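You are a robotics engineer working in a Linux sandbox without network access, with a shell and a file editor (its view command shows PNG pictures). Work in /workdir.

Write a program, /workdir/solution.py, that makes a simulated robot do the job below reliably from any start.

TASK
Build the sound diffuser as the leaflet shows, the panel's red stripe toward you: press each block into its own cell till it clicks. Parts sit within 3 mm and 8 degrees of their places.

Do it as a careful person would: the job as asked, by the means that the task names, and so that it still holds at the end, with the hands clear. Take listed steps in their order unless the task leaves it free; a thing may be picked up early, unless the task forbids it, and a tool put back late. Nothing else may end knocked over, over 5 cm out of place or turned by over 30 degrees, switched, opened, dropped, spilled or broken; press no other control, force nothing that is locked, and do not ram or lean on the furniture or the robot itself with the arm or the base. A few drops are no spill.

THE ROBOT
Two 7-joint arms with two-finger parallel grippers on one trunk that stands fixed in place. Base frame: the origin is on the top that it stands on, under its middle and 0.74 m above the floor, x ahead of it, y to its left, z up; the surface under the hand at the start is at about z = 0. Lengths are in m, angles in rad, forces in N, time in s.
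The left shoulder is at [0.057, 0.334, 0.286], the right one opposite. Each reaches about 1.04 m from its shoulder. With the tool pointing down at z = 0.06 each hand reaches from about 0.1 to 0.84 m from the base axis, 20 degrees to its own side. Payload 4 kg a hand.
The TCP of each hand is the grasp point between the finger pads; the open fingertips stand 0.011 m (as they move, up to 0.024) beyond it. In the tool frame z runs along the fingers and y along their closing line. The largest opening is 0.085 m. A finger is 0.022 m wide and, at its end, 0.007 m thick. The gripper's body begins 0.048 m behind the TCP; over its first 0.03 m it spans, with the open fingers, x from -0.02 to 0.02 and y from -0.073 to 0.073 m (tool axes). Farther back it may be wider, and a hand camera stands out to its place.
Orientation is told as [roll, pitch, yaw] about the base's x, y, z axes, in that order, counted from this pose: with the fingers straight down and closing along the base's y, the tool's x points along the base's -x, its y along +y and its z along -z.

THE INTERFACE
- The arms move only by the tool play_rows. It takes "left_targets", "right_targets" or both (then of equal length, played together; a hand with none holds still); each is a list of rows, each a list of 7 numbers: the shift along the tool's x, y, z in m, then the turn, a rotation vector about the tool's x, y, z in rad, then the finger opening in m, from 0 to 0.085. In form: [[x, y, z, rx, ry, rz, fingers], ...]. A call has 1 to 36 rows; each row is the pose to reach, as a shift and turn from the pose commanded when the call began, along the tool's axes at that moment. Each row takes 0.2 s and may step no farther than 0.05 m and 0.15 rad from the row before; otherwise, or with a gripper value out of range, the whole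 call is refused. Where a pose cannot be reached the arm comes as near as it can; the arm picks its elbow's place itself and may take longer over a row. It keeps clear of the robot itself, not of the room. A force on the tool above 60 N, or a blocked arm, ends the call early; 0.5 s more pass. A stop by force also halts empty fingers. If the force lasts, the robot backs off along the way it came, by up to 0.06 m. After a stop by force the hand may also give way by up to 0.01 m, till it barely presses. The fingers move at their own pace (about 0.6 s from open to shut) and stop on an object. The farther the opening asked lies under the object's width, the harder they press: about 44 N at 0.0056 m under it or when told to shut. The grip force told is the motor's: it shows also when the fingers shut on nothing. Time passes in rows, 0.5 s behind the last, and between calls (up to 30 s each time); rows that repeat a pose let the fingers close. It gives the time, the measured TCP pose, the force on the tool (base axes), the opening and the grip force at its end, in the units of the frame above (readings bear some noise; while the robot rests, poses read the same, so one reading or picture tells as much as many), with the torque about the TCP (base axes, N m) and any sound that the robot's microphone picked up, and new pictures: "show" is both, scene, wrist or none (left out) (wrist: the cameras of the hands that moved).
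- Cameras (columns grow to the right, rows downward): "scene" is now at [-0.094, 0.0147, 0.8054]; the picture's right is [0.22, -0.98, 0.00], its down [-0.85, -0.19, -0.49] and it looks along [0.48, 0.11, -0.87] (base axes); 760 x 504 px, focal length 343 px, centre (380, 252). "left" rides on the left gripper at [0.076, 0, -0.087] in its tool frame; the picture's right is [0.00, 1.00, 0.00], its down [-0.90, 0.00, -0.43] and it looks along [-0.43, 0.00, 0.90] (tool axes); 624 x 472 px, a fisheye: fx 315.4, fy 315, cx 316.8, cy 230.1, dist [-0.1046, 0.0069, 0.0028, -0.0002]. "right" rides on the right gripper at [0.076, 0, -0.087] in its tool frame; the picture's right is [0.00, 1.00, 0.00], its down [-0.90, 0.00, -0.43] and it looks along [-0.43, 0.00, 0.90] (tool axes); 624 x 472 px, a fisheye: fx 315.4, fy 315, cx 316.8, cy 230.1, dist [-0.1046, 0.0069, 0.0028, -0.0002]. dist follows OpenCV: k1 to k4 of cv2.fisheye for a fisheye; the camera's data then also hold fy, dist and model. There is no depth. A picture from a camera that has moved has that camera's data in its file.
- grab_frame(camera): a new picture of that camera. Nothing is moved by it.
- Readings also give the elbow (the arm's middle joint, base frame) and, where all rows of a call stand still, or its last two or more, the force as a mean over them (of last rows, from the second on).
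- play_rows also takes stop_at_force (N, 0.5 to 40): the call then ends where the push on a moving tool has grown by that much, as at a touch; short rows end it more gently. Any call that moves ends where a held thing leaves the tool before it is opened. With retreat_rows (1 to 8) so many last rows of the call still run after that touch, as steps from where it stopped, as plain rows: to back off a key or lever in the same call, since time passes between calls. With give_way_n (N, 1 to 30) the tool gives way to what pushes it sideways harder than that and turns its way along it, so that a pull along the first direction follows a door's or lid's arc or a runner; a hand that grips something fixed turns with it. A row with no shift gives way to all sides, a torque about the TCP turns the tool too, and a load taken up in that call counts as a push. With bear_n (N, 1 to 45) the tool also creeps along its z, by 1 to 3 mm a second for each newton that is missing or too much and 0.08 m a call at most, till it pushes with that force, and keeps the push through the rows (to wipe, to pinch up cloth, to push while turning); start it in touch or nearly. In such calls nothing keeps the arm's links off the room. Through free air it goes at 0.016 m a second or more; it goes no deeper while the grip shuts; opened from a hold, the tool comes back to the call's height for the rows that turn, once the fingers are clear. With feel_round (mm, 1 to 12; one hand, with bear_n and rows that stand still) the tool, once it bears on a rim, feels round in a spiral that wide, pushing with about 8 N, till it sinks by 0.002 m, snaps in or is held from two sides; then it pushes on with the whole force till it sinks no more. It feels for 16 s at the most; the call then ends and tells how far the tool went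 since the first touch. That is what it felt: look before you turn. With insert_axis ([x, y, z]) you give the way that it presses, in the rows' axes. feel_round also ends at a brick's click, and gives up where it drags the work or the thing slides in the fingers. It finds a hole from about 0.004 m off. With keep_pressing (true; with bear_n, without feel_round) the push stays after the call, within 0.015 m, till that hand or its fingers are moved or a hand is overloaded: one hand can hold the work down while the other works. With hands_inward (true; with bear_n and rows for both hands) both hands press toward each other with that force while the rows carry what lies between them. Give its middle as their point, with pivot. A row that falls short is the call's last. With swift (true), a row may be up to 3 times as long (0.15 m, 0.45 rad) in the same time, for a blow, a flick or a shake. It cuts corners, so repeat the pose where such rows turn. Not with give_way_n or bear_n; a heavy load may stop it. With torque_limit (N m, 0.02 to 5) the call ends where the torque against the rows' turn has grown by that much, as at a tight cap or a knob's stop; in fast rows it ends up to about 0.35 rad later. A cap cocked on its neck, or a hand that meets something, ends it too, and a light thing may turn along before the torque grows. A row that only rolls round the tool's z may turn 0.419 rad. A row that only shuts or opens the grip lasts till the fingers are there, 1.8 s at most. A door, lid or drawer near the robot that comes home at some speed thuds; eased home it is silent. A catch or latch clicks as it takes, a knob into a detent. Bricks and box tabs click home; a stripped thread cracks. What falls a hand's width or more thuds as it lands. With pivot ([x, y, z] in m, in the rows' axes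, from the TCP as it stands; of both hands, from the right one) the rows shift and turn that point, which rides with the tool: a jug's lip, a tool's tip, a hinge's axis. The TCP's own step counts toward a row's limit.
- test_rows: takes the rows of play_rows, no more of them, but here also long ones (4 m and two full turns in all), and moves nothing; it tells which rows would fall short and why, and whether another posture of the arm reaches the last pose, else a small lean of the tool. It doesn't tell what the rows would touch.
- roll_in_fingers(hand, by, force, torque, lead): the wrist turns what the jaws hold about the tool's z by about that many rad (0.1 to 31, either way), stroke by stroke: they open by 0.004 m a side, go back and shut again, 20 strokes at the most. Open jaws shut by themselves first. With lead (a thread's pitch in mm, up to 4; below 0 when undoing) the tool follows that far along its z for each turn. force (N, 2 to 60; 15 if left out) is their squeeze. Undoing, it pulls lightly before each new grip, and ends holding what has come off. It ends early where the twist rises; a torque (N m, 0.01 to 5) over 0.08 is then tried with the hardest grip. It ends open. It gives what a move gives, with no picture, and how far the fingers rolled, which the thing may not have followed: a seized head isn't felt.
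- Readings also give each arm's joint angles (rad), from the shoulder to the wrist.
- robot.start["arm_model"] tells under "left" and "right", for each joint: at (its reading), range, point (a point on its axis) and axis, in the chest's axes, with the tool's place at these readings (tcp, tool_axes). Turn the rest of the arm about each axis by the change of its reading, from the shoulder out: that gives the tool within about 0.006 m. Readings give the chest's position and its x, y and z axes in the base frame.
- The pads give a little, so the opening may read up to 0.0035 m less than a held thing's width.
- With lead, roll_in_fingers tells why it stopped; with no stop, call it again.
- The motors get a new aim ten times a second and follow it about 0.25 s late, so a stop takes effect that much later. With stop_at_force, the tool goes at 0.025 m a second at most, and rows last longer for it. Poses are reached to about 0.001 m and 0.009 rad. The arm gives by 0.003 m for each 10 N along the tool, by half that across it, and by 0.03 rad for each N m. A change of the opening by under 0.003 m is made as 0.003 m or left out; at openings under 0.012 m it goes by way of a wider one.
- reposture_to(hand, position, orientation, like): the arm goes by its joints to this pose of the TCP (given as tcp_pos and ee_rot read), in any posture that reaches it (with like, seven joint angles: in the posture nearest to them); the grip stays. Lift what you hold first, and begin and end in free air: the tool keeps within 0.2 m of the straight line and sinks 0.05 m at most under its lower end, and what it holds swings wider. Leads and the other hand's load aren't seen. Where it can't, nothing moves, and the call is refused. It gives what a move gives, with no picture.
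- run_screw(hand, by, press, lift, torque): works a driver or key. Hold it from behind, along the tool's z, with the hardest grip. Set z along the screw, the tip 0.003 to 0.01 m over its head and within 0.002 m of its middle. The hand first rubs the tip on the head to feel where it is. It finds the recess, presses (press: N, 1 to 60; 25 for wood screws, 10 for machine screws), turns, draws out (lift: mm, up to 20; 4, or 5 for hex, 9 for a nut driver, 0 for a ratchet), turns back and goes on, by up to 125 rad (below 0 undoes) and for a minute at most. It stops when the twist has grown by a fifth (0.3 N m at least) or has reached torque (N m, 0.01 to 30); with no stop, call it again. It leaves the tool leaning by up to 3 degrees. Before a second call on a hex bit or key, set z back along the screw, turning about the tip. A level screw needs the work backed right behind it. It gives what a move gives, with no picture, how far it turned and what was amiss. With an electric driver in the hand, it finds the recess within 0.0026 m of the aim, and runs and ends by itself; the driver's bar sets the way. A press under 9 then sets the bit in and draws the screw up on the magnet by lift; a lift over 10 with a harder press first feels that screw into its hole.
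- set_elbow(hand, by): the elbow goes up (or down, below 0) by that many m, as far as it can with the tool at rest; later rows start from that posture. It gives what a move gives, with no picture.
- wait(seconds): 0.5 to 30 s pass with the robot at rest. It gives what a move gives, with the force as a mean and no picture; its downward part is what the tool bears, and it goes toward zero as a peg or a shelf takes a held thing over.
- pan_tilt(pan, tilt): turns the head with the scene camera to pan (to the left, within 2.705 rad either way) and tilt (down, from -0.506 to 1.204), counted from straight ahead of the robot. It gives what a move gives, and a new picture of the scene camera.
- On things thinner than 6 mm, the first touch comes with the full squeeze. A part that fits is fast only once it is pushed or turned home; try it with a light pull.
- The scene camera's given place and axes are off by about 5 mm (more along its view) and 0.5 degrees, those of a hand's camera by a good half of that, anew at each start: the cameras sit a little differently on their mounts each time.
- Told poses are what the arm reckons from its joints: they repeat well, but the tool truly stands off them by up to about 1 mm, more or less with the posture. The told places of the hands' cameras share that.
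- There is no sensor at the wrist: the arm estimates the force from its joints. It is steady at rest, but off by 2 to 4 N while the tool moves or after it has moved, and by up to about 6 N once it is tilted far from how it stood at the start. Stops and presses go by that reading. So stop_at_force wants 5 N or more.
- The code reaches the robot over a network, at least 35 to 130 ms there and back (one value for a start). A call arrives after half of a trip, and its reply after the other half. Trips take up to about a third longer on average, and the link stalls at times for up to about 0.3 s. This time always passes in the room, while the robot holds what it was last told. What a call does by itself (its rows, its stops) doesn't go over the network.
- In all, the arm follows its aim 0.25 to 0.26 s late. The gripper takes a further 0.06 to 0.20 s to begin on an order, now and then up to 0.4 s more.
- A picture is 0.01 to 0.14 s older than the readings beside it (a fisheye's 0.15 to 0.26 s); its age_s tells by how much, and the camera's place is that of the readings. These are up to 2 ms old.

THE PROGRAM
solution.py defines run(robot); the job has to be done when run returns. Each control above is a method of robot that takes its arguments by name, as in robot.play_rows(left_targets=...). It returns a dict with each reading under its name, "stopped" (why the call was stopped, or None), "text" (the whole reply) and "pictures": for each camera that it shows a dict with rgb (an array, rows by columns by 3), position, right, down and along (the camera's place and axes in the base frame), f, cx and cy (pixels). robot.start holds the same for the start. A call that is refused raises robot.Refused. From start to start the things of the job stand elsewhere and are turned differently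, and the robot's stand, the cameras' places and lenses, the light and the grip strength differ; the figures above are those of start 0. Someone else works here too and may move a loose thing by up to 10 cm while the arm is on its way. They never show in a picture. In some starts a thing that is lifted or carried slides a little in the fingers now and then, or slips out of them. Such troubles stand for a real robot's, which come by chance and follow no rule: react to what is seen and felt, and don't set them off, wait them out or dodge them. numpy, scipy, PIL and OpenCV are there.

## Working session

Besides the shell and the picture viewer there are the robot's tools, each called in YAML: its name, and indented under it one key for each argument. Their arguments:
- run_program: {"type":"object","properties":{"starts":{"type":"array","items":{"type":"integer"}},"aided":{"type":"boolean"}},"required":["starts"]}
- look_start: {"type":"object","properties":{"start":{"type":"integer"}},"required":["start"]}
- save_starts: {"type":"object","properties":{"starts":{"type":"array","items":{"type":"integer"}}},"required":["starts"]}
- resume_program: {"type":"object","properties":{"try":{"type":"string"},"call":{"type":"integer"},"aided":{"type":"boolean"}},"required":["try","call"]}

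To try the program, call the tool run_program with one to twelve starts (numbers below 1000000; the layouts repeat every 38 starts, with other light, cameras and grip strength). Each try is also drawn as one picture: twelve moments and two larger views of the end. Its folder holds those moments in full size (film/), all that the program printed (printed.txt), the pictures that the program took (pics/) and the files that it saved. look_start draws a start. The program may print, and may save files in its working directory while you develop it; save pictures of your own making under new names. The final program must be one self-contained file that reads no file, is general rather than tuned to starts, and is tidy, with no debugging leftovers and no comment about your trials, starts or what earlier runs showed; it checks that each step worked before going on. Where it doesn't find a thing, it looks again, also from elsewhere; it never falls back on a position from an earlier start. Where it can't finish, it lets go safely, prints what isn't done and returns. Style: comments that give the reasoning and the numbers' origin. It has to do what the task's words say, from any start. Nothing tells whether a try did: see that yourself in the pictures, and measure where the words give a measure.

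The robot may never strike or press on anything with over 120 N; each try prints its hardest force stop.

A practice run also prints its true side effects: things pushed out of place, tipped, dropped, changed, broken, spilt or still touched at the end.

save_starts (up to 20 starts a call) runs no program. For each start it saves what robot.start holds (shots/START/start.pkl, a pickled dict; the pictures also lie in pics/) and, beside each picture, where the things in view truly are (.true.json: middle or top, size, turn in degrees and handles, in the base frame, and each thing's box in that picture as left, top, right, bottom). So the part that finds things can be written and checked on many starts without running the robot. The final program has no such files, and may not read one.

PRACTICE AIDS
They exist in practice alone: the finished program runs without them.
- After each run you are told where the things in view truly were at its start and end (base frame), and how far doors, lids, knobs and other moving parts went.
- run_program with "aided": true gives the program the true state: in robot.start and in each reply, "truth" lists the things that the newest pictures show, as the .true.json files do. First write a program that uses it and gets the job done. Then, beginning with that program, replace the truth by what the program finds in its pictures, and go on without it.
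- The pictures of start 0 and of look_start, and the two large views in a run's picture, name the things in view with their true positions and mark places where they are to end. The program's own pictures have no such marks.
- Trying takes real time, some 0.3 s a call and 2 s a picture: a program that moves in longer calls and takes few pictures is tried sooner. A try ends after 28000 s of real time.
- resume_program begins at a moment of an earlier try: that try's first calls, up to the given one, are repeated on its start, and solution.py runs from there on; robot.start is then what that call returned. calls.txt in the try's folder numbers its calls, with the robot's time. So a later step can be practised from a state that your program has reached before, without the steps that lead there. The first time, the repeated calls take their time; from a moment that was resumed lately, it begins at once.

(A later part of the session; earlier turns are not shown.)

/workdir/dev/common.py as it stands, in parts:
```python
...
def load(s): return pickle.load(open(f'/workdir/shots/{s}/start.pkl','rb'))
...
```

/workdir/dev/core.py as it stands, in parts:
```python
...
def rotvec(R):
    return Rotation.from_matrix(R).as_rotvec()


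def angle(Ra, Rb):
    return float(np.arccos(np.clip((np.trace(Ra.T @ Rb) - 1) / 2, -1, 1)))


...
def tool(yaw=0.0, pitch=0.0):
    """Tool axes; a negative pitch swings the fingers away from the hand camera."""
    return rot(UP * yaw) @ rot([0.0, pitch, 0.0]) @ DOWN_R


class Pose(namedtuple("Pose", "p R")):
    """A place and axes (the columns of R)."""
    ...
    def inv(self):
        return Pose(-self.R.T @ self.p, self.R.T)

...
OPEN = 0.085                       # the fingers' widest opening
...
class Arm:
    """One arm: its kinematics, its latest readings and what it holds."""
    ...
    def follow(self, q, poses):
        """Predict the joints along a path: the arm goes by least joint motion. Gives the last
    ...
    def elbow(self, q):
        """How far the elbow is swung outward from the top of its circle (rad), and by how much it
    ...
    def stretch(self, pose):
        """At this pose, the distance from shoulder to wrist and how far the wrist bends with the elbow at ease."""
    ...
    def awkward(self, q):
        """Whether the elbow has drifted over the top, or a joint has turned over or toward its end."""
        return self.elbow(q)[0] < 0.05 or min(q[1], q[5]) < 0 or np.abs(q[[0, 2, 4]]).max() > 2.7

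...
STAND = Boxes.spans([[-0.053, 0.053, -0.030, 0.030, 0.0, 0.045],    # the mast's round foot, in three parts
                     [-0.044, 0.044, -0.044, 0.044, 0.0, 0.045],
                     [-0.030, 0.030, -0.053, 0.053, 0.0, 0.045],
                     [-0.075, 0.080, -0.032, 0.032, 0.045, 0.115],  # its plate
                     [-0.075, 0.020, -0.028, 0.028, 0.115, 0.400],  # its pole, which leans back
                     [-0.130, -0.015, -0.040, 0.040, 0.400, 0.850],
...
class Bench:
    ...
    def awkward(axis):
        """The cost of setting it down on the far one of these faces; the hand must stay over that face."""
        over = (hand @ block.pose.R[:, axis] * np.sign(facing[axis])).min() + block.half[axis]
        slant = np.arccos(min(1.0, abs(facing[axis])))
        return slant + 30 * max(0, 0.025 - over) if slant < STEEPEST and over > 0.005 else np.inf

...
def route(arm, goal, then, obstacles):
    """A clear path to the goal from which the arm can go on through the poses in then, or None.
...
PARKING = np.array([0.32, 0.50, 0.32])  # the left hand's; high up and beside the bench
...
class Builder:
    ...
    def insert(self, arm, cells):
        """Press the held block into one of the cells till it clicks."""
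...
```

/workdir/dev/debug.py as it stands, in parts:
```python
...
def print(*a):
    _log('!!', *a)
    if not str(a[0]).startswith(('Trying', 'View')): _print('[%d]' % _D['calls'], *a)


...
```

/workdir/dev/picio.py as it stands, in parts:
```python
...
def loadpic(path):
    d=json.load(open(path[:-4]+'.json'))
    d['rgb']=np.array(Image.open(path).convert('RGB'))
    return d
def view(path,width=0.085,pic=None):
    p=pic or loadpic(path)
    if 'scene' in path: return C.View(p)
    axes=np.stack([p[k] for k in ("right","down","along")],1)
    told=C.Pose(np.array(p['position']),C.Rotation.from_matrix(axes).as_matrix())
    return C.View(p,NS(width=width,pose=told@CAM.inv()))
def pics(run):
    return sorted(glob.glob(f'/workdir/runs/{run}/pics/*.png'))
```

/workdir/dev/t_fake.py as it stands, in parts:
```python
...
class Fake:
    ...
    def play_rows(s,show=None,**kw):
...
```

```bash
cd /workdir; cat dev/parts/70_plan.py dev/parts/60_bench.py
```

```text
# ---------------------------------------------------------------- planning
# Choices are ranked by a cost, in which 1 m of the hand's travel counts 1. The other weights are set so
# that a few mm of missing room, or a joint close to its end, outweigh a detour across the bench.
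HOVER, LIFT = 0.10, 0.07     # the hand looks from so far back along its fingers, and lifts so far
REACH = (0.27, 0.715)        # from shoulder to wrist, with the elbow off both its ends
BEND = 2.04                  # the end of the wrist's bend (arm model)
HANDLING = 5.0               # what one more handling costs; more than any awkward grasp or long way
STEEPEST = np.radians(62)    # the most that the hand leans; flatter, its housing meets the bench
SQUEEZE = 0.008              # the opening asked lies so far under a block's width: the full grip

# By how much the jaws may be rolled and yawed off a block's faces; they turn it square as they shut.
SKEWS = [(roll, yaw) for roll in (0.0, 0.22, -0.22, 0.44, -0.44) for yaw in (0.0, 0.3, -0.3, 0.55, -0.55)]

Grasp = namedtuple("Grasp", "cost handlings block pose width opening")


def backed(pose, distance=HOVER):
    return pose.shifted(-pose.R[:, 2] * distance)


def hand_room(poses, opening, width, obstacles):
    """For each pose, the clearance that the hand has on its way in or out along its fingers, with
    the fingers at that opening and shutting to the block's width. Parts behind the fingers are told 5 mm
    less than they have, as they are placed less surely."""
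    hand, back = hand_boxes(opening), UP * HOVER / 2
    shutting = [hand_boxes(w).pick(PADS) for w in (width, (width + opening) / 2)]
    parts = Boxes.join([Boxes(hand.c - back, hand.R, hand.h + back)] + shutting)
    gaps = parts.at(*poses).gaps(obstacles, 0.02).reshape(len(poses), -1)
    gaps[:, [i for i in range(len(hand.c)) if i not in PADS]] -= 0.005
    return gaps.min(1)


def strain(arm, pose):
    """A cost for a wrist near the ends of its reach or its bend at the pose, backed off from it or
    lifted; infinite beyond them."""
    far, bend = zip(*(arm.stretch(p) for p in (pose, backed(pose), pose.shifted(UP * LIFT))))
    if min(far) < REACH[0] or max(far) > REACH[1] or max(bend) > BEND + 0.2:
        return np.inf
    return (15 * max(0, REACH[0] + 0.06 - min(far)) + 15 * max(0, max(far) - REACH[1] + 0.05)
            + 6 * max(0, max(bend) - BEND + 0.3))


def tried(earlier, pose):
    """A cost for being near poses that have been of no use; over 4 for the very same pose."""
    return sum(1.5 + 4 * (angle(pose.R, R) < 0.2) for p, R in earlier if np.linalg.norm(pose.p - p) < 0.03)


def effort(arm, pose):
    """A cost for the way to the pose; it also keeps an arm to its own side."""
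    crossing = max(0, -arm.side * pose.p[1] - 0.08)
    return np.linalg.norm(pose.p - arm.pose.p) + 0.15 * angle(pose.R, arm.pose.R) + 3 * crossing


def handlings(block, pose, width):
    """How often the block, once taken at this pose, has yet to be set down before it can go into its
    cell, and a cost for how awkward that is. One held by its head goes straight in; one held aslant
    by its head is first stood up; one held otherwise is first laid down in the open; one held
    straight by its foot has to be taken again aslant before it can be laid down."""
    hand = hand_boxes(width).at(pose).corners() - block.pose.p
    facing = -pose.R[:, 2] @ block.pose.R  # how squarely each pair of faces looks toward the hand

    def awkward(axis):
        """The cost of setting it down on the far one of these faces; the hand must stay over that face."""
        over = (hand @ block.pose.R[:, axis] * np.sign(facing[axis])).min() + block.half[axis]
        slant = np.arccos(min(1.0, abs(facing[axis])))
        return slant + 30 * max(0, 0.025 - over) if slant < STEEPEST and over > 0.005 else np.inf

    if not block.foot_toward(-pose.R[:, 2]):
        if abs(facing[2]) > 0.9999 and np.abs(pose.inv().apply(block.pose.p)[:2]).max() < 1e-4:
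            return 0, 0.0
        if awkward(2) < np.inf:
            return 1, awkward(2)
    lying = min(awkward(0), awkward(1)) if stands(block.pose) else 0.0
    return (2, lying) if lying < np.inf else (3, 0.0)


def grasps(block, obstacles, makeshift=False):
    """Ways to take the block, the best for each direction of the hand. makeshift: also askew, shallow
    or by the very end, for one that is hemmed in or lies crosswise at the end of the reach."""
    found = []
    for axis, (roll, yaw) in itertools.product(range(3), SKEWS if makeshift else SKEWS[:1]):
        width, across = 2 * block.half[axis], block.pose.R[:, axis]
        if abs(across[2]) > 0.72 or width > 0.06:  # the jaws close within 46 degrees of level, with room
            continue
        top, end = sorted((k for k in range(3) if k != axis), key=lambda k: -abs(block.pose.R[2, k]))
        up = block.pose.R[:, top] * np.sign(block.pose.R[2, top])
        along = np.cross(across, up)
        skew = rot(along * roll + up * yaw)
        # The fingertips go 21 mm down its sides, which keeps them 4 mm over a seated block of
        # the next lower colour; on a white one 14 mm, which keeps them 4 mm over the panel.
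        deep = min(0.021, 2 * block.half[top] - 0.016)
        span = block.half[end] - 0.003 if makeshift else np.clip(block.half[end] - 0.014, 0.009, 0.03)
        options = []
        for lean, flip in itertools.product(np.radians(np.arange(-60, 61, 15)), (1, -1)):
            z = -up * np.cos(lean) - along * np.sin(lean)
            R = np.stack([np.cross(flip * across, z), flip * across, z], 1)
            if -(skew @ z)[2] < np.cos(STEEPEST):
                continue
            for shift, depth in itertools.product(np.linspace(-span, span, 5), (deep, 0.011)[:1 + makeshift]):
                pads = block.pose.p + along * shift + up * (block.half[top] - depth + 0.011 * np.cos(lean))
                square, pose = (backed(Pose(pads, axes), pad_reach(width)) for axes in (R, skew @ R))
                count, cost = handlings(block, square, width)
                count = max(count, makeshift)  # it may stay askew, and then has to be set down
                cost += (HANDLING * count + 0.5 * abs(lean) + 15 * abs(shift) + 100 * (deep - depth)
                         + 5 * abs(roll) + 3 * abs(yaw))
                options.append(((lean, flip), Grasp(cost, count, block, pose, width, OPEN)))
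        poses, best = [grasp.pose for _, grasp in options], {}
        for slack in (0.012, 0.022, 0.034, 0.047)[:4 if makeshift else 2] if poses else ():
            opening = min(OPEN, width + slack)
            rooms = hand_room(poses, opening, width, obstacles)
            owns = hand_boxes(opening).at(*poses).gaps(block.box()).reshape(len(poses), -1).min(1)
            for (way, grasp), room, own in zip(options, rooms, owns):
                cost = grasp.cost + 200 * max(0, 0.012 - room) + 120 * max(0, 0.011 - own)
                # Seen from near by, a block's place is good to about 2 mm.
                if room > 0.002 and own > 0.003 and (way not in best or cost < best[way].cost):
                    best[way] = grasp._replace(cost=cost, opening=opening)
        found += best.values()
    return found


def load_boxes(arm):
    """The hand and what it holds, in the tool's axes."""
    return Boxes.join([hand_boxes(arm.width), arm.held.box() if arm.held else hand_boxes(OPEN)])


def arm_follows(arm, q, poses, obstacles):
    """The joint angles after the path, or None if the arm cannot follow it with its links clear."""
    result = arm.follow(q, poses)
    if result is None:
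        return None
    shoulder, elbow, wrist = np.moveaxis(result[1], 1, 0)
    links = Boxes.bars(np.vstack([(shoulder + elbow) / 2, elbow]), np.vstack([elbow, wrist]), LINK_RADIUS)
    return result[0] if links.gaps(obstacles).min() > 0.01 else None


def route(arm, goal, then, obstacles):
    """A clear path to the goal from which the arm can go on through the poses in then, or None.
    The lowest is taken, so that a block that slips has not far to fall."""
    start, parts = arm.pose, load_boxes(arm)
    room = lambda poses: parts.at(*poses).gaps(obstacles).reshape(len(poses), -1).min(1)
    at_ends = room([start, goal])
    if at_ends[1] < 0.003:
        return None
    middle = np.array([0.38, 0.15 * arm.side, 0.28])  # the arm is at ease there at any yaw
    then = [pose for a, b in zip([goal] + then, then) for pose in line(a, b)]
    makeshift = None
    for by_middle, turns in itertools.product((False, True), (0, 1)):
        plain = line(start, goal, turns=turns)
        if by_middle:
            via = Pose(middle, plain[len(plain) // 2].R)
            plain = line(start, via) + line(via, goal)
        misses = 0
        # Straight at first, then ever higher, rising at 45 degrees or sheer.
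        for height, slope in [(0, 0)] + list(itertools.product((0.14, 0.17, 0.21, 0.26, 0.32), (1.0, 1e6))):
            path = [start]
            for pose in [start] + plain + [goal]:
                top = min(height, *(end.p[2] + slope * (np.linalg.norm(pose.p[:2] - end.p[:2]) + 1e-5)
                                    for end in (start, goal)))
                path += line(path[-1], pose.shifted(UP * max(0, top - pose.p[2])))
            path = path[2:] + line(path[-1], goal)
            # 2 cm of room are wanted, less only near an end that has less.
            from_ends = np.linalg.norm(np.array([pose.p for pose in path])[:, None] - [start.p, goal.p], axis=2)
            if (room(path) < np.minimum(0.02, (at_ends - 0.003 + 0.15 * from_ends).min(1))).any():
                continue
            q = arm_follows(arm, arm.q, path + then, obstacles)
            if q is not None and not arm.awkward(q):
                return path
            makeshift = makeshift or (path if q is not None else None)
            misses += 1
            if misses == 2:  # a higher path will not suit the joints any better
                break
    return makeshift


def open_spots(bench, obstacles):
    """Places on the bench or the board, with their distances to the nearest thing and to the board's edge."""
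    spots = grid(np.arange(0.12, 0.72, 0.02), np.arange(-0.32, 0.31, 0.02), 0.0).reshape(-1, 3)
    off_board = (np.abs(bench.panel.inv().apply(spots)[:, :2]) - BOARD_HALF).max(1)
    spots[:, 2] = np.where(off_board < 0, BOARD_TOP, 0.0)
    tall = obstacles.pick(obstacles.corners()[..., 2].max(1) > BOARD_TOP + 0.005)
    posts = Boxes.bars(spots, spots + UP * 0.15, 0.0)
    return spots, posts.gaps(tall, 0.12), np.abs(off_board)


def set_down_poses(arm, bench, obstacles, used):
    """Tool poses for setting the held block down in the open, the best first: on its foot if the
    hand's lean allows it, else lying, and so that it can be taken again in a better way. used: poses
    that have not led on."""
    block, (spots, room, off_edge) = arm.held, open_spots(bench, obstacles)
    # A block that slips should neither fall among the seated ones nor off the bench's open edge.
    way = arm.pose.p + (spots - arm.pose.p) * np.linspace(0, 1, 12)[:, None, None]
    length = np.linalg.norm(spots - arm.pose.p, axis=1)
    carry = length * (1 + 3 * bench.over_panel(way, 0.03).mean(0)) + 8 * np.maximum(0, spots[:, 1] - BENCH_Y[1] + 0.17)
    carry += 3 * np.maximum(0, -arm.side * spots[:, 1] - 0.08)  # an arm works best on its own side
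    # Which way in the tool's axes may come down, and the handlings left after that. The last resort
    # is to let it down as it hangs, till it or the fingertips touch.
    faces = (block.pose.R * np.sign(block.pose.R[2])).T
    ways = [*zip(faces, (1, 1, 2 if block.foot_toward(-UP) else 0)), (UP, 3)]
    queue, corners = [], block.box().corners()[0]
    for down, left in ways:
        if down[2] < np.cos(STEEPEST + 0.1):
            continue
        level = rot(swing(arm.pose.R @ down, -UP)) @ arm.pose.R
        height = max((corners @ down).max(), tip_reach(arm.width) + 0.004 if left == 3 else 0) - block.pose.p @ down
        radius = np.linalg.norm(np.cross(corners - block.pose.p, down), axis=1).max()
        # It has to be taken again from above, which this arm does best 0.35 to 0.6 m from its shoulder.
        far = np.linalg.norm((spots - arm.shoulder)[:, :2], axis=1)
        costs = (carry + np.linalg.norm(spots - bench.panel.p, axis=1)
                 + 20 * np.maximum(0, np.abs(far - 0.47) - 0.12) + 15 * np.maximum(0, radius + 0.06 - room))
        costs[(room < radius + 0.025) | (off_edge < radius + 0.015)] = np.inf
        chosen = []
        for i in np.argsort(costs)[:np.isfinite(costs).sum()]:
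            if len(chosen) < 14 and all(np.linalg.norm(spots[i] - spots[j]) > 0.05 for j in chosen):
                chosen.append(i)
        options = [(costs[i], Pose(spots[i] + UP * height - R @ block.pose.p, R))
                   for i in chosen for R in rot(np.outer(np.arange(12) * np.pi / 6, UP)) @ level]
        clear = hand_room([pose for _, pose in options], OPEN, arm.width, obstacles) if options else []
        found = []
        for (cost, pose), gap in zip(options, clear):
            cost += 60 * (0.015 - gap) + 0.3 * angle(pose.R, arm.pose.R) + strain(arm, pose) + tried(used, pose)
            cost += 3 * HANDLING * max(0, left - 1)  # these may lead no further
            if gap > 0.002 and cost < np.inf:
                found.append((cost + HANDLING * left, cost, pose))
        queue += sorted(found, key=lambda entry: entry[0])[:25]
    # The cost of the next grasp takes long to work out, so that is done only for the pose that leads.
    while queue:
        _, cost, pose = queue.pop(min(range(len(queue)), key=lambda i: queue[i][0]))
        if cost is None:
            yield pose
            continue
        again = grasps(Block(block.colour, pose @ block.pose, block.heading), bench.obstacles())
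        queue.append((cost + min([g.cost + strain(arm, g.pose) for g in again] + [4 * HANDLING]), None, pose))


def seat_pose(panel, cell, block, quarter):
    """The tool's pose with the held block seated in the cell, turned by so many quarter turns."""
    upright = Pose(block.pose.p, block.pose.R * ([1, 1, 1] if block.pose.R[2, 2] < 0 else [1, -1, -1]))
    return panel @ cell_pose(cell, block.colour) @ Pose(np.zeros(3), rot(UP * quarter * np.pi / 2)) @ upright.inv()


def held_by_head(block):
    """Whether the block stands foot first along the fingers (within the 15 degrees that the hand can
    make up for), square to the pads, centred within their width and gripped 7 mm deep or more."""
    axis = block.pose.R[:, 2] * np.sign(block.pose.R[2, 2])
    head = block.pose.p - axis * block.half[2]
    return (axis[2] > np.cos(0.26) and abs(head[0]) < 0.009 and tip_reach(SIDE) - head[2] > 0.007
            and np.abs(block.pose.R[1]).max() > np.cos(0.04) and not block.foot_toward(-UP))


# ---------------------------------------------------------------- what is on the bench
# The robot's own stand, and the bench's back board, as the hand cameras show them.
STAND = Boxes.spans([[-0.053, 0.053, -0.030, 0.030, 0.0, 0.045],    # the mast's round foot, in three parts
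                     [-0.044, 0.044, -0.044, 0.044, 0.0, 0.045],
                     [-0.030, 0.030, -0.053, 0.053, 0.0, 0.045],
                     [-0.075, 0.080, -0.032, 0.032, 0.045, 0.115],  # its plate
                     [-0.075, 0.020, -0.028, 0.028, 0.115, 0.400],  # its pole, which leans back
                     [-0.130, -0.015, -0.040, 0.040, 0.400, 0.850],
                     [0.005, 0.110, 0.282, 0.386, 0.0, 0.250],      # the arms' feet
                     [0.005, 0.110, -0.386, -0.282, 0.0, 0.250],
                     [-0.400, 1.100, -0.460, -0.385, 0.0, 0.140]])
# Till they have been seen, the hand keeps out of wherever the blocks and the leaflet may be.
UNSEEN = Boxes.spans([[-1.0, 1.5, -1.0, 1.0, -0.1, 0.12]])
UNSEEN_LEAFLET = Boxes.spans([[0.42, 1.1, -0.45, -0.22, 0.0, 0.275], [0.42, 1.1, -0.22, -0.15, 0.0, 0.12]])
# Survey views of the left and the right hand: x, y, z, yaw, pitch. They overlap, and the last
# ones face the leaflet's side of the bench.
SURVEY = ([(0.74, 0.09, 0.23, 3.14, 0.40), (0.48, 0.16, 0.26, 3.14, 0.30), (0.30, 0.15, 0.26, 3.14, 0.0),
           (0.14, 0.10, 0.26, 0.0, 0.25)],
          [(0.14, -0.10, 0.26, 0.0, 0.25), (0.40, -0.08, 0.26, 0.0, 0.1), (0.62, -0.04, 0.26, 0.0, 0.0)])
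BENCH_X, BENCH_Y = (-0.08, 0.98), (-0.37, 0.41)  # where a block can be


def best_views(views, block):
    """The views that show most of the block; those from near by that show all of it clearly come first."""
    shown = [(view.shows(block.box()), view) for view in views]
    shown = [(np.linalg.norm(block.pose.p - view.pose.p) * (1 + view.dazzled(block)) / part, view)
             for part, view in shown if part > 0.6]
    return [view for _, view in sorted(shown, key=lambda entry: entry[0])]


class Bench:
    """The panel, the leaflet and the blocks, as last seen."""

    def __init__(self, panel):
        self.panel, self.sheet = panel, None
        self.loose, self.seated = [], {}  # Blocks; the colour in each finished cell

    def ground(self, panel_top=PANEL_TOP):
        """The board and the panel on it."""
        (bx, by), (px, py) = BOARD_HALF, PANEL_HALF
        return Boxes.spans([[-bx, bx, -by, by, 0, BOARD_TOP], [-px, px, -py, py, 0, panel_top]]).at(self.panel)

    def fixtures(self):
        """The robot's stand, and the leaflet with the stand behind it."""
        return Boxes.join([STAND] + [Boxes.spans([SHEET + [-0.06, 0.002]]).at(s) for s in [self.sheet] if s])

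    def blocks(self):
        return self.loose + [Block(c, self.panel @ cell_pose(cell, c)) for cell, c in self.seated.items()]

    def complete(self, colour):
        return list(self.seated.values()).count(colour) == COUNT[colour]

    def block_boxes(self, without=None):
        return Boxes.join(b.box() for b in self.blocks() if b is not without)

    def obstacles(self, without=None):
        """All that the hand has to keep off: also the bench's top and the cleats round the panel."""
        px, py = PANEL_HALF + 0.014
        low = Boxes.spans([[-1, 1, -1, 1, -0.1, 0],
                           [-px, px, -0.065, 0.065, 0, 0.02], [-0.065, 0.065, -py, py, 0, 0.02]])
        return Boxes.join([low.at(self.panel), self.ground(), self.fixtures(), self.block_boxes(without)])

    def over_panel(self, points, margin=0.0):
        return (np.abs(self.panel.inv().apply(points)[..., :2]) < PANEL_HALF + margin).all(-1)

    def fallen(self, block):
        """Whether the block is on the panel, or leans over it."""
        return self.over_panel(block.pose.p, 0.012) or self.over_panel(block.box().corners(), -0.002).any()

    def stands_in(self, block, cell):
        """Whether the block is in that cell; one that rests on its walls is 12 mm too high."""
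        return np.linalg.norm((self.panel @ cell_pose(cell, block.colour)).p - block.pose.p) < 0.006

    def patch(self, view, block):
        """The block's surroundings, without other blocks that are nearer or of its colour."""
        far = lambda b: np.linalg.norm(b.pose.p - view.pose.p)
        others = [b for b in self.blocks() if b is not block]
        cover = [b.box(0.001) for b in others if far(b) < far(block) or (b.colour == block.colour and b in self.loose)]
        twins = [b.box(0.001) for b in others if b.colour == block.colour]
        return Patch(view, block.colour, block.pose.p,
                     Boxes.join([self.fixtures(), view.arms] + cover), Boxes.join(twins))

    def measure(self, views, block, reach):
        """Fit the block's pose in the nearest views that show it. Tells whether it is there."""
        fallen = self.fallen(block)
        views = best_views(views, block)[:4 if fallen else 2]
        if not views:
            return False
        patches = [self.patch(view, block) for view in views]
        others = [b.box(-0.003) for b in self.blocks() if b is not block]
        # On the panel a block may rest on the walls, stand in a cell, or be caught any way round.
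        tops = [PANEL_TOP, CELL_FLOOR + 0.001] if fallen else [PANEL_TOP]
        fits = [fit_resting(patches, Boxes.join([self.ground(top)] + others), block.pose, reach) for top in tops]
        if fallen and len(views) > 1:
            caught = Block(block.colour, fit_free(patches, block.pose, reach))
            if caught.box().gaps(Boxes.join([self.ground()] + others))[0] < 0.008:  # it cannot float
                fits.append(caught.pose)
        scores = [np.mean([patch.score(pose.p[None], pose.R[None]) for patch in patches]) for pose in fits]
        handicaps = np.array([0.0, 0.0, 0.07])[:len(fits)]  # a free fit always scores a little higher
        before, block.pose = block.pose, fits[int(np.argmax(scores - handicaps))]
        block.heading *= np.round(before.R[:, 2] @ block.pose.R[:, 2])  # forgotten if it has fallen over
        seen, block.sure = max((patch.support(block) for patch in patches), key=lambda s: (min(s[0], 0.85), s[1]))
        block.seen_from = np.linalg.norm(block.pose.p - views[0].pose.p) / max(seen, 0.1)
        on_bench = BENCH_X[0] < block.pose.p[0] < BENCH_X[1] and BENCH_Y[0] < block.pose.p[1] < BENCH_Y[1]
        # Seated blocks hide much of one that has fallen among them.
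        return on_bench and seen > (0.25 if fallen else 0.4) and block.sure > 1 and max(scores) > 0.5 * seen

    def tell_more(self, views, block):
        """Whether the views show the block better than it has been seen, or show that it has moved.
        How one lies on the panel cannot be told from a single view."""
        views = best_views(views, block)
        distance = np.linalg.norm(block.pose.p - views[0].pose.p) if views else np.inf
        if distance > 0.42:  # from farther off a block is too small in the picture
            return False
        if self.fallen(block):
            return len(views) > 1
        seen, sure = self.patch(views[0], block).support(block)
        if sure < 1:
            return seen > 0.7 and views[0].dazzled(block) < 0.4
        return seen > 0.7 and distance / seen < max(0.26, block.seen_from)

    def update(self, views):
        """Forget the blocks that these views show to be gone, measure anew those that they show
        well, and add those that are new."""
        self.loose[:] = [block for block in self.loose if not self.complete(block.colour)]
        for block in list(self.loose):
            if self.tell_more(views, block) and not self.measure(views, block, 0.004):
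                self.loose.remove(block)
        found = [block for view in views for block in self.discover(view, views)]
        for block in found:  # once more, now that its neighbours are known
            if not self.measure(views, block, 0.004):
                self.loose.remove(block)

    def discover(self, view, views):
        """Add the blocks that explain patches of colour not yet accounted for; gives the new ones."""
        pixel, new = 0.002, []
        xs, ys = (np.arange(max(low, c - 0.36), min(high, c + 0.36), pixel)
                  for (low, high), c in zip((BENCH_X, BENCH_Y), view.pose.p))
        if not len(xs) or not len(ys):
            return new
        places = grid(xs, ys, 0.0)
        log, free = view.at(places)
        for colour in (c for c in reversed(LENGTH) if not self.complete(c)):  # the tall ones hide the most
            blob = (view.looks(colour, log, pixel, free) > 0.05) & (free > 0.9)
            blob = cv2.morphologyEx(np.uint8(blob), cv2.MORPH_CLOSE, np.ones((3, 3))) > 0
            # Glare makes any block look white; the other colours may show in front of another block.
            known = [b.box(0.004 if b in self.loose else 0.002) for b in self.blocks() if colour in (b.colour, "white")]
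            blob[blob] = ~Boxes.join([self.fixtures(), view.arms] + known).hide(view.pose.p, places[blob])
            for _ in range(8):
                depth = cv2.distanceTransform(np.pad(np.uint8(blob), 1), cv2.DIST_L2, 3)[1:-1, 1:-1]
                if depth.max() * pixel < 0.011:  # thinner than a block seen past another
                    break
                apart = np.linalg.norm(places - places[np.unravel_index(depth.argmax(), depth.shape)], axis=2)
                middle = places[(depth > depth.max() / 2) & (apart < LENGTH[colour] / 2)].mean(0)
                blob &= apart > 0.02
                for height in (0.03, 0.06, 0.09, 0.12):  # on the bench, on the panel, on seated blocks
                    block = Block(colour, Pose(middle + (view.pose.p - middle) * height / view.pose.p[2], np.eye(3)))
                    possible = self.over_panel(block.pose.p, 0.012) == (height > PANEL_TOP)
                    if possible and self.measure(views, block, 0.012):
                        blob[blob] = ~block.box(0.004).hide(view.pose.p, places[blob])
                        self.loose.append(block)
                        new.append(block)
                        break
        return new
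```

```bash
cd /workdir; cat dev/debug.py dev/picio.py; cat dev/lg.sh
```

```text
# ================================================================ DEBUG (not in the final file)
import pickle as _pk, time as _time, traceback as _tb
np.set_printoptions(precision=1, suppress=True, linewidth=170)
_T0 = _time.time()
_D = dict(calls=0, t=0.0, meta=[], states={}, truth=[], last=None)


class _Proxy:
    def __init__(s, r):
        s._r, s.start, s.Refused = r, r.start, r.Refused

    def __getattr__(s, k):
        f = getattr(s._r, k)

        def g(**kw):
            try:
                r = f(**kw)
            except s.Refused as e:
                print('   REFUSED', k, e)
                raise
            _D['calls'] += 1; _D['t'] = r.get('t', _D['t']); _D['last'] = r
            if k == 'grab_frame':
                _D['truth'] = r.get('truth') or []; _D['pic'] = r['pictures'][kw['camera']]
            if r.get('stopped') or r.get('heard') or k == 'reposture_to' or 'feel_round' in kw:
                n = 'left' if 'left_targets' in kw or kw.get('hand') == 'left' else 'right'
                _log('  ', k.replace('play_rows', ''), n[0], 'feel' if 'feel_round' in kw else kw.get('stop_at_force', ''), np.array(r[n + '_tcp_pos']) * 1e3,
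                     'F', np.array(r[n + '_ft_force']), 'w %.1f g %.0f' % (r[n + '_gripper_width'] * 1e3, r[n + '_grip_force']), r.get('heard') or '', str(r.get('stopped')).split('): ')[-1].replace('the force on the tool changed', 'touch')[:60])
            return r
        return g


def _log(*a):
    with open('log.txt', 'a') as f: _print('[%d %.0f]' % (_D['calls'], _D['t']), *a, file=f)


_print = print


def print(*a):
    _log('!!', *a)
    if not str(a[0]).startswith(('Trying', 'View')): _print('[%d]' % _D['calls'], *a)


def _err(colour, p):
    T = [np.array(t['centre']) for t in _D['truth'] if colour in t['name'] and 'centre' in t]
    return (p - min(T, key=lambda c: np.linalg.norm(c - p))) * 1e3 if T else None


def _tilt(colour, p):
    T = [t for t in _D['truth'] if colour in t['name'] and np.linalg.norm(p - t['centre']) < 0.015]
    return 'tilt %d' % T[0]['tilt'] if T else ''


def _state(s):
    b = s.bench
    return dict(panel=b and tuple(b.panel), sheet=b and b.sheet and tuple(b.sheet), seated=b and dict(b.seated),
                loose=b and [(k.colour, tuple(k.pose), (k.seen_from, k.heading, k.sure)) for k in b.loose], plan=dict(s.plan), surveys=s.surveys,
                parked=[a.name for a in s.parked], vain=[tuple(v) for v in s.vain],
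                arms=[dict(pose=tuple(a.pose), q=a.q, width=a.width, opening=a.opening, err=a.camera_error, tint=a.camera_tint,
                           held=a.held and (a.held.colour, tuple(a.held.pose), a.held.heading)) for a in s.arms])


def _dump():
    _pk.dump(dict(meta=_D['meta'], states=_D['states'], model=_D['model']), open('dbg.pkl', 'wb'))


class _Stop(Exception):
    pass


_B = Builder


class Builder(_B):
    def picture(s, arm):
        v = super().picture(arm)
        _D['meta'].append(dict(call=_D['calls'], arm=arm.name, lens=v.lens, jpg=cv2.imencode('.png', _D['pic']['rgb'])[1], truth=_D['truth'], state=_state(s), tag=_D.get('tag')))
        return v

    def calibrate(s, arm):
        _D['tag'] = 'calib'; v = super().calibrate(arm); _D['tag'] = 'survey'
        _log('calibrated', arm.name, arm.camera_error * 1e3, arm.camera_tint * 100, flat_numbers(s.bench.panel) * [1e3, 1e3, 57.3]); return v

    def survey(s):
        _D['tag'] = 'survey'; super().survey()
        _log('survey', s.surveys, 'plan', bool(s.plan), [sum(b.colour == c for b in s.bench.blocks()) for c in COUNT], 'cpu %.0f' % _time.process_time())

    def look_round_panel(s):
        _D['tag'] = 'round'; super().look_round_panel()
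        _log('round', len(s.around), [(b.colour, b.pose.p * 1e3, _err(b.colour, b.pose.p), round(float(np.degrees(np.arccos(min(1, abs(b.pose.R[2, 2])))))), _tilt(b.colour, b.pose.p)) for b in s.bench.loose if s.bench.fallen(b)], [sum(b.colour == c for b in s.bench.blocks()) for c in COUNT])
        _D['tag'] = 'hover'

    def fetch(s, colour):
        _D['states'][_D['calls']] = _state(s); _D['tag'] = 'hover'
        if len(_D['states']) % 4 == 0: _dump()
        if len(s.bench.seated) >= STOP_SEATED or _D['t'] > STOP_T: raise _Stop()
        _log('fetch', colour, [sum(b.colour == c for b in s.bench.blocks()) for c in COUNT])
        return super().fetch(colour)

    def take(s, arm, g):
        _log(' take', arm.name, g.block.colour, g.block.pose.p * 1e3, 'err', _err(g.block.colour, g.block.pose.p), 'h%d cost %.1f sure %.1f head %.1f lean %.0f' % (g.handlings, g.cost, g.block.sure, -g.block.heading * np.sign(g.block.pose.R[:, 2] @ g.pose.R[:, 2]), np.degrees(np.arccos(min(1, -g.pose.R[2, 2])))))
        try: super().take(arm, g)
        except Failed:
            _log('  take failed w %.1f' % (arm.width * 1e3), 'off', (arm.pose.p - g.pose.p) * 1e3, 'opening %.0f' % (g.opening * 1e3)); raise

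    def check_load(s, arm):
        before = arm.held.pose; _D['tag'] = 'load'
        v = super().check_load(arm); p = arm.held.pose
        _log('  load', 'FIT NONE' if p is before else '', 'shift', (p.p - before.p) * 1e3, 'turn %.1f' % np.degrees(angle(p.R, before.R)), 'err', _err(arm.held.colour, (arm.pose @ p).p), 'w %.1f' % (arm.width * 1e3), 'head %.1f' % (-arm.held.heading * np.sign(p.R[2, 2])), _tilt(arm.held.colour, (arm.pose @ p).p))
        return v

    def lower_into(s, arm, seat, rise):
        r = super().lower_into(arm, seat, rise)
        _log('  lowered', r, 'click', arm.clicked, 'off seat', (arm.pose.p - seat.p) * 1e3, 'block at', (seat @ arm.held.pose).p * 1e3)
        return r

    def park(s, arm):
        if arm not in s.parked: _log('  park', arm.name, arm.q)
        super().park(arm)

    def move(s, arm, poses, **o):
        if DROP and arm.held and 'stop_at_force' not in o and len(poses) > 3 and _rng.random() < DROP and _D.get(arm.held.colour, 0) < 2:
            _D[arm.held.colour] = _D.get(arm.held.colour, 0) + 1; k = _rng.integers(1, len(poses))
            s.parked.discard(arm); arm.play(poses[:k + 1]); _log('  TEST DROP', arm.held.colour, (arm.pose @ arm.held.pose).p * 1e3)
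            w = arm.width
            arm.play(poses[k + 1:k + 4], opening=min(OPEN, w + 0.008), hold=1); arm.play([], opening=w - 0.008, hold=2); arm.held = None
            raise Failed('test drop')
        return super().move(arm, poses, **o)

    def put_down(s, arm, depth):
        super().put_down(arm, depth); b = s.bench.loose[-1]
        _log(' set down', b.pose.p * 1e3, 'up' if abs(b.pose.R[2, 2]) > .7 else 'lying')


def run(robot):
    st = None
    if RESUME:
        d = _pk.load(open('/workdir/runs/%s/dbg.pkl' % RESUME[0], 'rb')); st = d['states'][RESUME[1]]
        robot.start['arm_model'] = d['model']; _D['calls'] = RESUME[1]
    _D['model'] = robot.start['arm_model']
    global _rng; _rng = np.random.default_rng(int(robot.start['pictures']['scene']['rgb'].sum()))
    b = Builder(_Proxy(robot))
    try:
        if st:
            b.bench = Bench(Pose(*st['panel'])); b.bench.sheet = Pose(*st['sheet']); b.bench.seated = st['seated']
            for c, p, f in st['loose']:
                b.bench.loose.append(Block(c, Pose(*p))); k = b.bench.loose[-1]; k.seen_from, k.heading, k.sure = f
            b.plan, b.surveys, b.vain = st['plan'], st['surveys'], [Pose(*v) for v in st['vain']]
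            b.parked = {a for a in b.arms if a.name in st['parked']}
            for a, x in zip(b.arms, st['arms']): a.camera_error, a.camera_tint, a.opening = x['err'], x['tint'], x['opening']
            for colour in LENGTH: b.fill(colour)
        else:
            b.build()
    except (Failed, robot.Refused) as e:
        print('Stopped:', e)
    except _Stop:
        print('debug stop')
    except Exception:
        print(_tb.format_exc()[-1500:])
    _dump()
    b.finish()
    _log('end; cpu %.0f' % _time.process_time(), 'wall %.0f' % (_time.time() - _T0))
import json, glob, numpy as np, cv2
from types import SimpleNamespace as NS
from PIL import Image
import core as C
CAM=C.Pose(np.array([0.076,0,-0.087]),C.Rotation.from_matrix(np.array([[0,1,0],[-.9026,0,-.4305],[-.4305,0,.9026]]).T).as_matrix())
def loadpic(path):
    d=json.load(open(path[:-4]+'.json'))
    d['rgb']=np.array(Image.open(path).convert('RGB'))
    return d
def view(path,width=0.085,pic=None):
    p=pic or loadpic(path)
    if 'scene' in path: return C.View(p)
    axes=np.stack([p[k] for k in ("right","down","along")],1)
    told=C.Pose(np.array(p['position']),C.Rotation.from_matrix(axes).as_matrix())
    return C.View(p,NS(width=width,pose=told@CAM.inv()))
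def pics(run):
    return sorted(glob.glob(f'/workdir/runs/{run}/pics/*.png'))
#!/bin/bash
# lg.sh RUN FROM TO
awk -v a=$2 -v b=$3 '{n=substr($1,2)+0} n>=a && n<=b' /workdir/runs/$1/log.txt | grep -v "\] *[lr] [79].0 .*touch by" | sed 's/err None//; s/touch by as much.*/touch/; s/it sank and bears.*/sank/; s/  */ /g; s/Trying again: //; s/^\[\([0-9]*\) [0-9]*\]/\1/' | cut -c1-${4:-130}
```

```bash
cd /workdir; ls runs/025_start93/pics | tail -110 | grep png | head -22; python - <<'E'
import sys; sys.path.insert(0,'dev')
import numpy as np, core as C, picio
np.set_printoptions(precision=3,suppress=True,linewidth=160)
P=picio.pics('025_start93')
for p in P[-48:-30]:
    v=picio.view(p)
    d=picio.loadpic(p)
    axes=np.stack([d[k] for k in ("right","down","along")],1)
    told=C.Pose(np.array(d['position']),C.Rotation.from_matrix(axes).as_matrix())@picio.CAM.inv()
    print(p[-16:],told.p,told.R[:,2],told.R[:,0])
E
cat dev/mini.py | head -30
```

```text
527_left.png
530_left.png
537_left.png
543_left.png
545_left.png
552_left.png
560_left.png
568_left.png
573_left.png
575_left.png
583_left.png
589_left.png
591_left.png
598_left.png
605_left.png
613_left.png
617_left.png
624_left.png
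626_left.png
628_left.png
630_left.png
632_left.png
ics/568_left.png [0.728 0.178 0.133] [-0.07  -0.496 -0.866] [ 0.126  0.857 -0.5  ]
ics/573_left.png [0.719 0.124 0.115] [-0.079 -0.488 -0.869] [ 0.127  0.86  -0.494]
ics/575_left.png [0.64  0.242 0.104] [-0.077 -0.487 -0.87 ] [ 0.126  0.861 -0.493]
ics/583_left.png [0.63  0.183 0.125] [ 0.082  0.499 -0.863] [-0.127 -0.854 -0.505]
ics/589_left.png [0.636 0.236 0.107] [ 0.071  0.494 -0.866] [-0.121 -0.858 -0.499]
ics/591_left.png [0.562 0.196 0.117] [-0.118 -0.86  -0.497] [-0.064 -0.493  0.868]
ics/598_left.png [0.559 0.18  0.184] [ 0.001 -0.004 -1.   ] [-0.137 -0.991  0.004]
ics/605_left.png [ 0.335 -0.035  0.204] [-0.003 -0.005 -1.   ] [ 0.004 -1.     0.005]
ics/613_left.png [0.21  0.25  0.079] [-0.826 -0.26  -0.5  ] [-0.475 -0.155  0.866]
ics/617_left.png [0.005 0.186 0.104] [ 0.673  0.217 -0.707] [-0.674 -0.216 -0.707]
ics/624_left.png [0.004 0.185 0.174] [ 0.67   0.221 -0.709] [-0.673 -0.222 -0.705]
ics/626_left.png [0.017 0.199 0.321] [ 0.641  0.208 -0.739] [-0.684 -0.282 -0.673]
ics/628_left.png [0.037 0.218 0.321] [ 0.608  0.195 -0.77 ] [-0.686 -0.36  -0.633]
ics/630_left.png [0.037 0.219 0.321] [ 0.607  0.202 -0.769] [-0.681 -0.365 -0.634]
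ics/632_left.png [0.037 0.218 0.321] [ 0.607  0.201 -0.769] [-0.682 -0.365 -0.634]
ics/634_left.png [0.037 0.218 0.321] [ 0.607  0.201 -0.769] [-0.682 -0.365 -0.634]
ics/636_left.png [0.037 0.218 0.321] [ 0.607  0.201 -0.769] [-0.682 -0.365 -0.634]
ics/638_left.png [0.037 0.218 0.321] [ 0.607  0.201 -0.769] [-0.682 -0.365 -0.634]
import numpy as np, pickle, cv2
from scipy.spatial.transform import Rotation as Rot
R0=np.diag([-1.,1,-1])
def rpy(r,p,y): return Rot.from_euler('xyz',[r,p,y]).as_matrix()@R0
class A:
    def __init__(s,robot):
        s.r=robot; s.last=robot.start; s.P={};s.R={};s.g={}
        for h in('left','right'): s.sync(h); s.g[h]=min(0.085,s.last[h+'_gripper_width'])
        s.n=0
    def sync(s,h):
        s.P[h]=np.array(s.last[h+'_tcp_pos']); s.R[h]=rpy(*s.last[h+'_ee_rot'])
    def go(s,h,p,R=None,g=None,step=0.04,rs=0.13,hold=1,**k):
        p=np.array(p,float); R=s.R[h] if R is None else R; g=s.g[h] if g is None else g
        d=s.R[h].T@(p-s.P[h]); w=Rot.from_matrix(s.R[h].T@R).as_rotvec()
        n=int(max(1,np.ceil(np.linalg.norm(d)/step),np.ceil(np.linalg.norm(w)/rs)))
        rows=[list(d*i/n)+list(w*i/n)+[g] for i in range(1,n+1)]
        rows+=[rows[-1]]*hold
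        k.setdefault('show','none')
        s.last=s.r.play_rows(**{h+'_targets':rows},**k); s.g[h]=g
        s.P[h]=p;s.R[h]=R
        e=np.linalg.norm(np.array(s.last[h+'_tcp_pos'])-p)
        print('go',h,np.round(p,4),'err %.4f'%e,s.last['stopped'],s.last[h+'_ft_force'],s.last[h+'_gripper_width'],s.last[h+'_joint angles'])
        if s.last['stopped']: print(s.last['text']); s.sync(h)
        return s.last
    def pic(s,c,name=None):
        r=s.r.grab_frame(camera=c); p=r['pictures'][c]
        pickle.dump((p,{k:v for k,v in s.last.items() if k!='pictures'}),open(f'p{s.n:02d}_{name or c}.pkl','wb')); s.n+=1
        return p
def look_R(cam_to, up):
    """tool rotation whose camera looks along cam_to with tool -x roughly toward up"""
```

```bash
cd /workdir; cp solution.py dev/core_025.py; cp -r dev/parts dev/parts_025; (cat dev/core.py; cat <<'E'

def run(robot):
    import pickle
    np.set_printoptions(precision=3, suppress=True, linewidth=170)
    print(robot.start.get('text'))
    print(list(robot.start))
    arm = Arm(robot, 'left') if 'arm_model' in robot.start else None
    if arm is None:
        d = pickle.load(open('/workdir/shots/93/start.pkl','rb')); robot.start['arm_model'] = d['arm_model']; arm = Arm(robot, 'left')
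    print(arm.q, arm.range.T, arm.elbow(arm.q), arm.stretch(arm.pose), arm.awkward(arm.q))
    r0 = robot.play_rows
    place = PARKING
    obstacles = STAND
    goals = [Pose(place, tool(yaw)) for yaw in (3.0, 2.3, 1.6, 3.9)]
    for g in sorted(goals, key=lambda g: angle(g.R, arm.pose.R)):
        path = route(arm, g, [], obstacles)
        print(None if not path else len(path))
        if path:
            res = arm.follow(arm.q, path); print('pred q', res[0], 'links', res[1][:6])
            back = arm.pose.inv()
            rows = [np.r_[(back @ p).p, rotvec((back @ p).R), OPEN].round(5).tolist() for p in path[:36]]
            print(robot.test_rows(left_targets=rows).get('text'))
            try:
                print(robot.play_rows(left_targets=rows[:12], show='none')['text'])
            except robot.Refused as e: print('refused', e)
            break
E
) > solution.py; ls shots | head -3; ls shots | wc -l; sed -n 555,575p runs/025_start93/calls.txt
```

```text
0
1
10
138
555 1153.3 s play_rows
556 1154.3 s play_rows
557 1155.1 s play_rows
558 1159.9 s play_rows
559 1160.0 s grab_frame
560 1162.2 s set_elbow
561 1168.0 s play_rows
562 1168.1 s grab_frame
563 1169.8 s play_rows
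564 1174.4 s play_rows
565 1176.2 s play_rows
566 1177.9 s play_rows
567 1179.1 s play_rows
568 1180.9 s play_rows
569 1181.0 s grab_frame
570 1183.4 s play_rows
571 1183.5 s grab_frame
572 1184.4 s play_rows
573 1184.4 s grab_frame
574 1185.3 s play_rows
575 1185.4 s grab_frame
```

save_starts:
  starts: [93]

```text
shots/93: start.pkl, pics/000_scene.true.json, pics/000_right.true.json, pics/000_left.true.json
```

resume_program:
  try: "025_start93"
  call: 569

```text
start 93: the program ran to its end; ended at 1181 s after 2 calls; force stops 0; side effects: none; picture: runs/027_start93/film.png
truly, at the start (base frame, m): white diffuser block middle [0.135, 0.109, 0.024], turned -129.0 degrees; white diffuser block middle [0.116, -0.01, 0.024], turned 73.0 degrees; white diffuser block middle [0.171, 0.272, 0.015], turned 173.0 degrees; white diffuser block middle [0.517, 0.142, 0.021], turned 135.0 degrees; white diffuser block middle [0.765, 0.016, 0.024], turned 152.0 degrees; yellow diffuser block middle [0.615, 0.179, 0.019], turned 84.0 degrees; yellow diffuser block middle [0.173, 0.179, 0.019], turned -116.0 degrees; yellow diffuser block middle [0.245, 0.153, 0.024], turned 86.0 degrees; yellow diffuser block middle [0.702, 0.011, 0.028], turned 64.0 degrees; teal diffuser block middle [0.257, 0.064, 0.028], turned 169.0 degrees; teal diffuser block middle [0.719, 0.122, 0.028], turned 85.0 degrees; teal diffuser block middle [0.649, 0.107, 0.028], turned 83.0 degrees; teal diffuser block middle [0.597, -0.1, 0.049], turned -178.0 degrees; brown diffuser block middle [0.105, -0.1, 0.062], turned -180.0 degrees; brown diffuser block middle [0.194, -0.135, 0.028], turned -123.0 degrees; brown diffuser block middle [0.658, -0.071, 0.028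], turned -69.0 degrees
truly, at the end (base frame, m): white diffuser block middle [0.337, 0.01, 0.042], turned -90.0 degrees; white diffuser block middle [0.421, -0.074, 0.042], turned 91.0 degrees; white diffuser block middle [0.379, 0.052, 0.042], turned -180.0 degrees; white diffuser block middle [0.463, -0.032, 0.042], turned -180.0 degrees; yellow diffuser block middle [0.421, 0.01, 0.055], turned 91.0 degrees; yellow diffuser block middle [0.505, -0.074, 0.055], turned 90.0 degrees; yellow diffuser block middle [0.379, -0.032, 0.055], turned -89.0 degrees; yellow diffuser block middle [0.337, 0.052, 0.055], turned 91.0 degrees; teal diffuser block middle [0.042, 0.155, 0.019], turned -78.0 degrees; teal diffuser block middle [0.337, -0.032, 0.067], turned 91.0 degrees; teal diffuser block middle [0.505, 0.052, 0.067], turned 0.0 degrees; teal diffuser block middle [0.463, 0.01, 0.067], turned -180.0 degrees; brown diffuser block middle [0.105, -0.1, 0.062], turned -180.0 degrees; brown diffuser block middle [0.194, -0.135, 0.028], turned -123.0 degrees; brown diffuser block middle [0.658, -0.071, 0.028], turned -93.0 degrees; brown diffuser block middle [0.753, -0.079, 0.028], turned -19.0 degrees
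taken
['stopped', 'text', 't', 'left_tcp_pos', 'left_ee_rot', 'left_ft_force', 'left_wrist_torque', 'left_gripper_width', 'left_grip_force', 'left_joint angles', 'left_elbow', 'right_tcp_pos', 'right_ee_rot', 'right_ft_force', 'right_wrist_torque', 'right_gripper_width', 'right_grip_force', 'right_joint angles', 'right_elbow', 'chest position', 'chest axes', 'head pan, tilt', 'taken', 'pictures', 'arm_model']
[ 0.152 -0.995 -1.648  2.15  -0.288  1.319  1.309] [[-3.054 -2.199 -3.054  0.035 -3.054 -2.042 -3.054]
 [ 3.054  2.199  3.054  2.531  3.054  2.042  3.054]] (np.float64(-1.0828799997664644), np.float64(0.29239210105039437)) (np.float64(0.3539138498472094), np.float64(1.6087617245581904)) True
18
pred q [ 1.199 -0.424  1.337  1.831  0.416  1.427  1.594] links [[[ 0.061  0.335  0.286]
  [-0.256  0.417  0.55 ]
  [-0.201  0.119  0.467]]

 [[ 0.061  0.335  0.286]
  [-0.24   0.424  0.566]
  [-0.202  0.118  0.503]]

 [[ 0.061  0.335  0.286]
  [-0.224  0.429  0.581]
  [-0.202  0.118  0.539]]

 [[ 0.062  0.335  0.286]
  [-0.203  0.456  0.589]
  [-0.165  0.147  0.552]]

 [[ 0.062  0.335  0.286]
  [-0.186  0.483  0.592]
  [-0.127  0.175  0.564]]

 [[ 0.063  0.334  0.286]
  [-0.173  0.507  0.589]
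  [-0.088  0.204  0.575]]]
left hand would fall short: row 5, 6, 7, 8, 9, 10, 11, 12, 13, 14, 15, 16, 17, 18 (row 5: the arm would meet the robot's body; short by 0.01 m and 0.035 rad; another posture of the arm reaches the last pose)
refused row 1 steps farther than a row can; nothing moved
```

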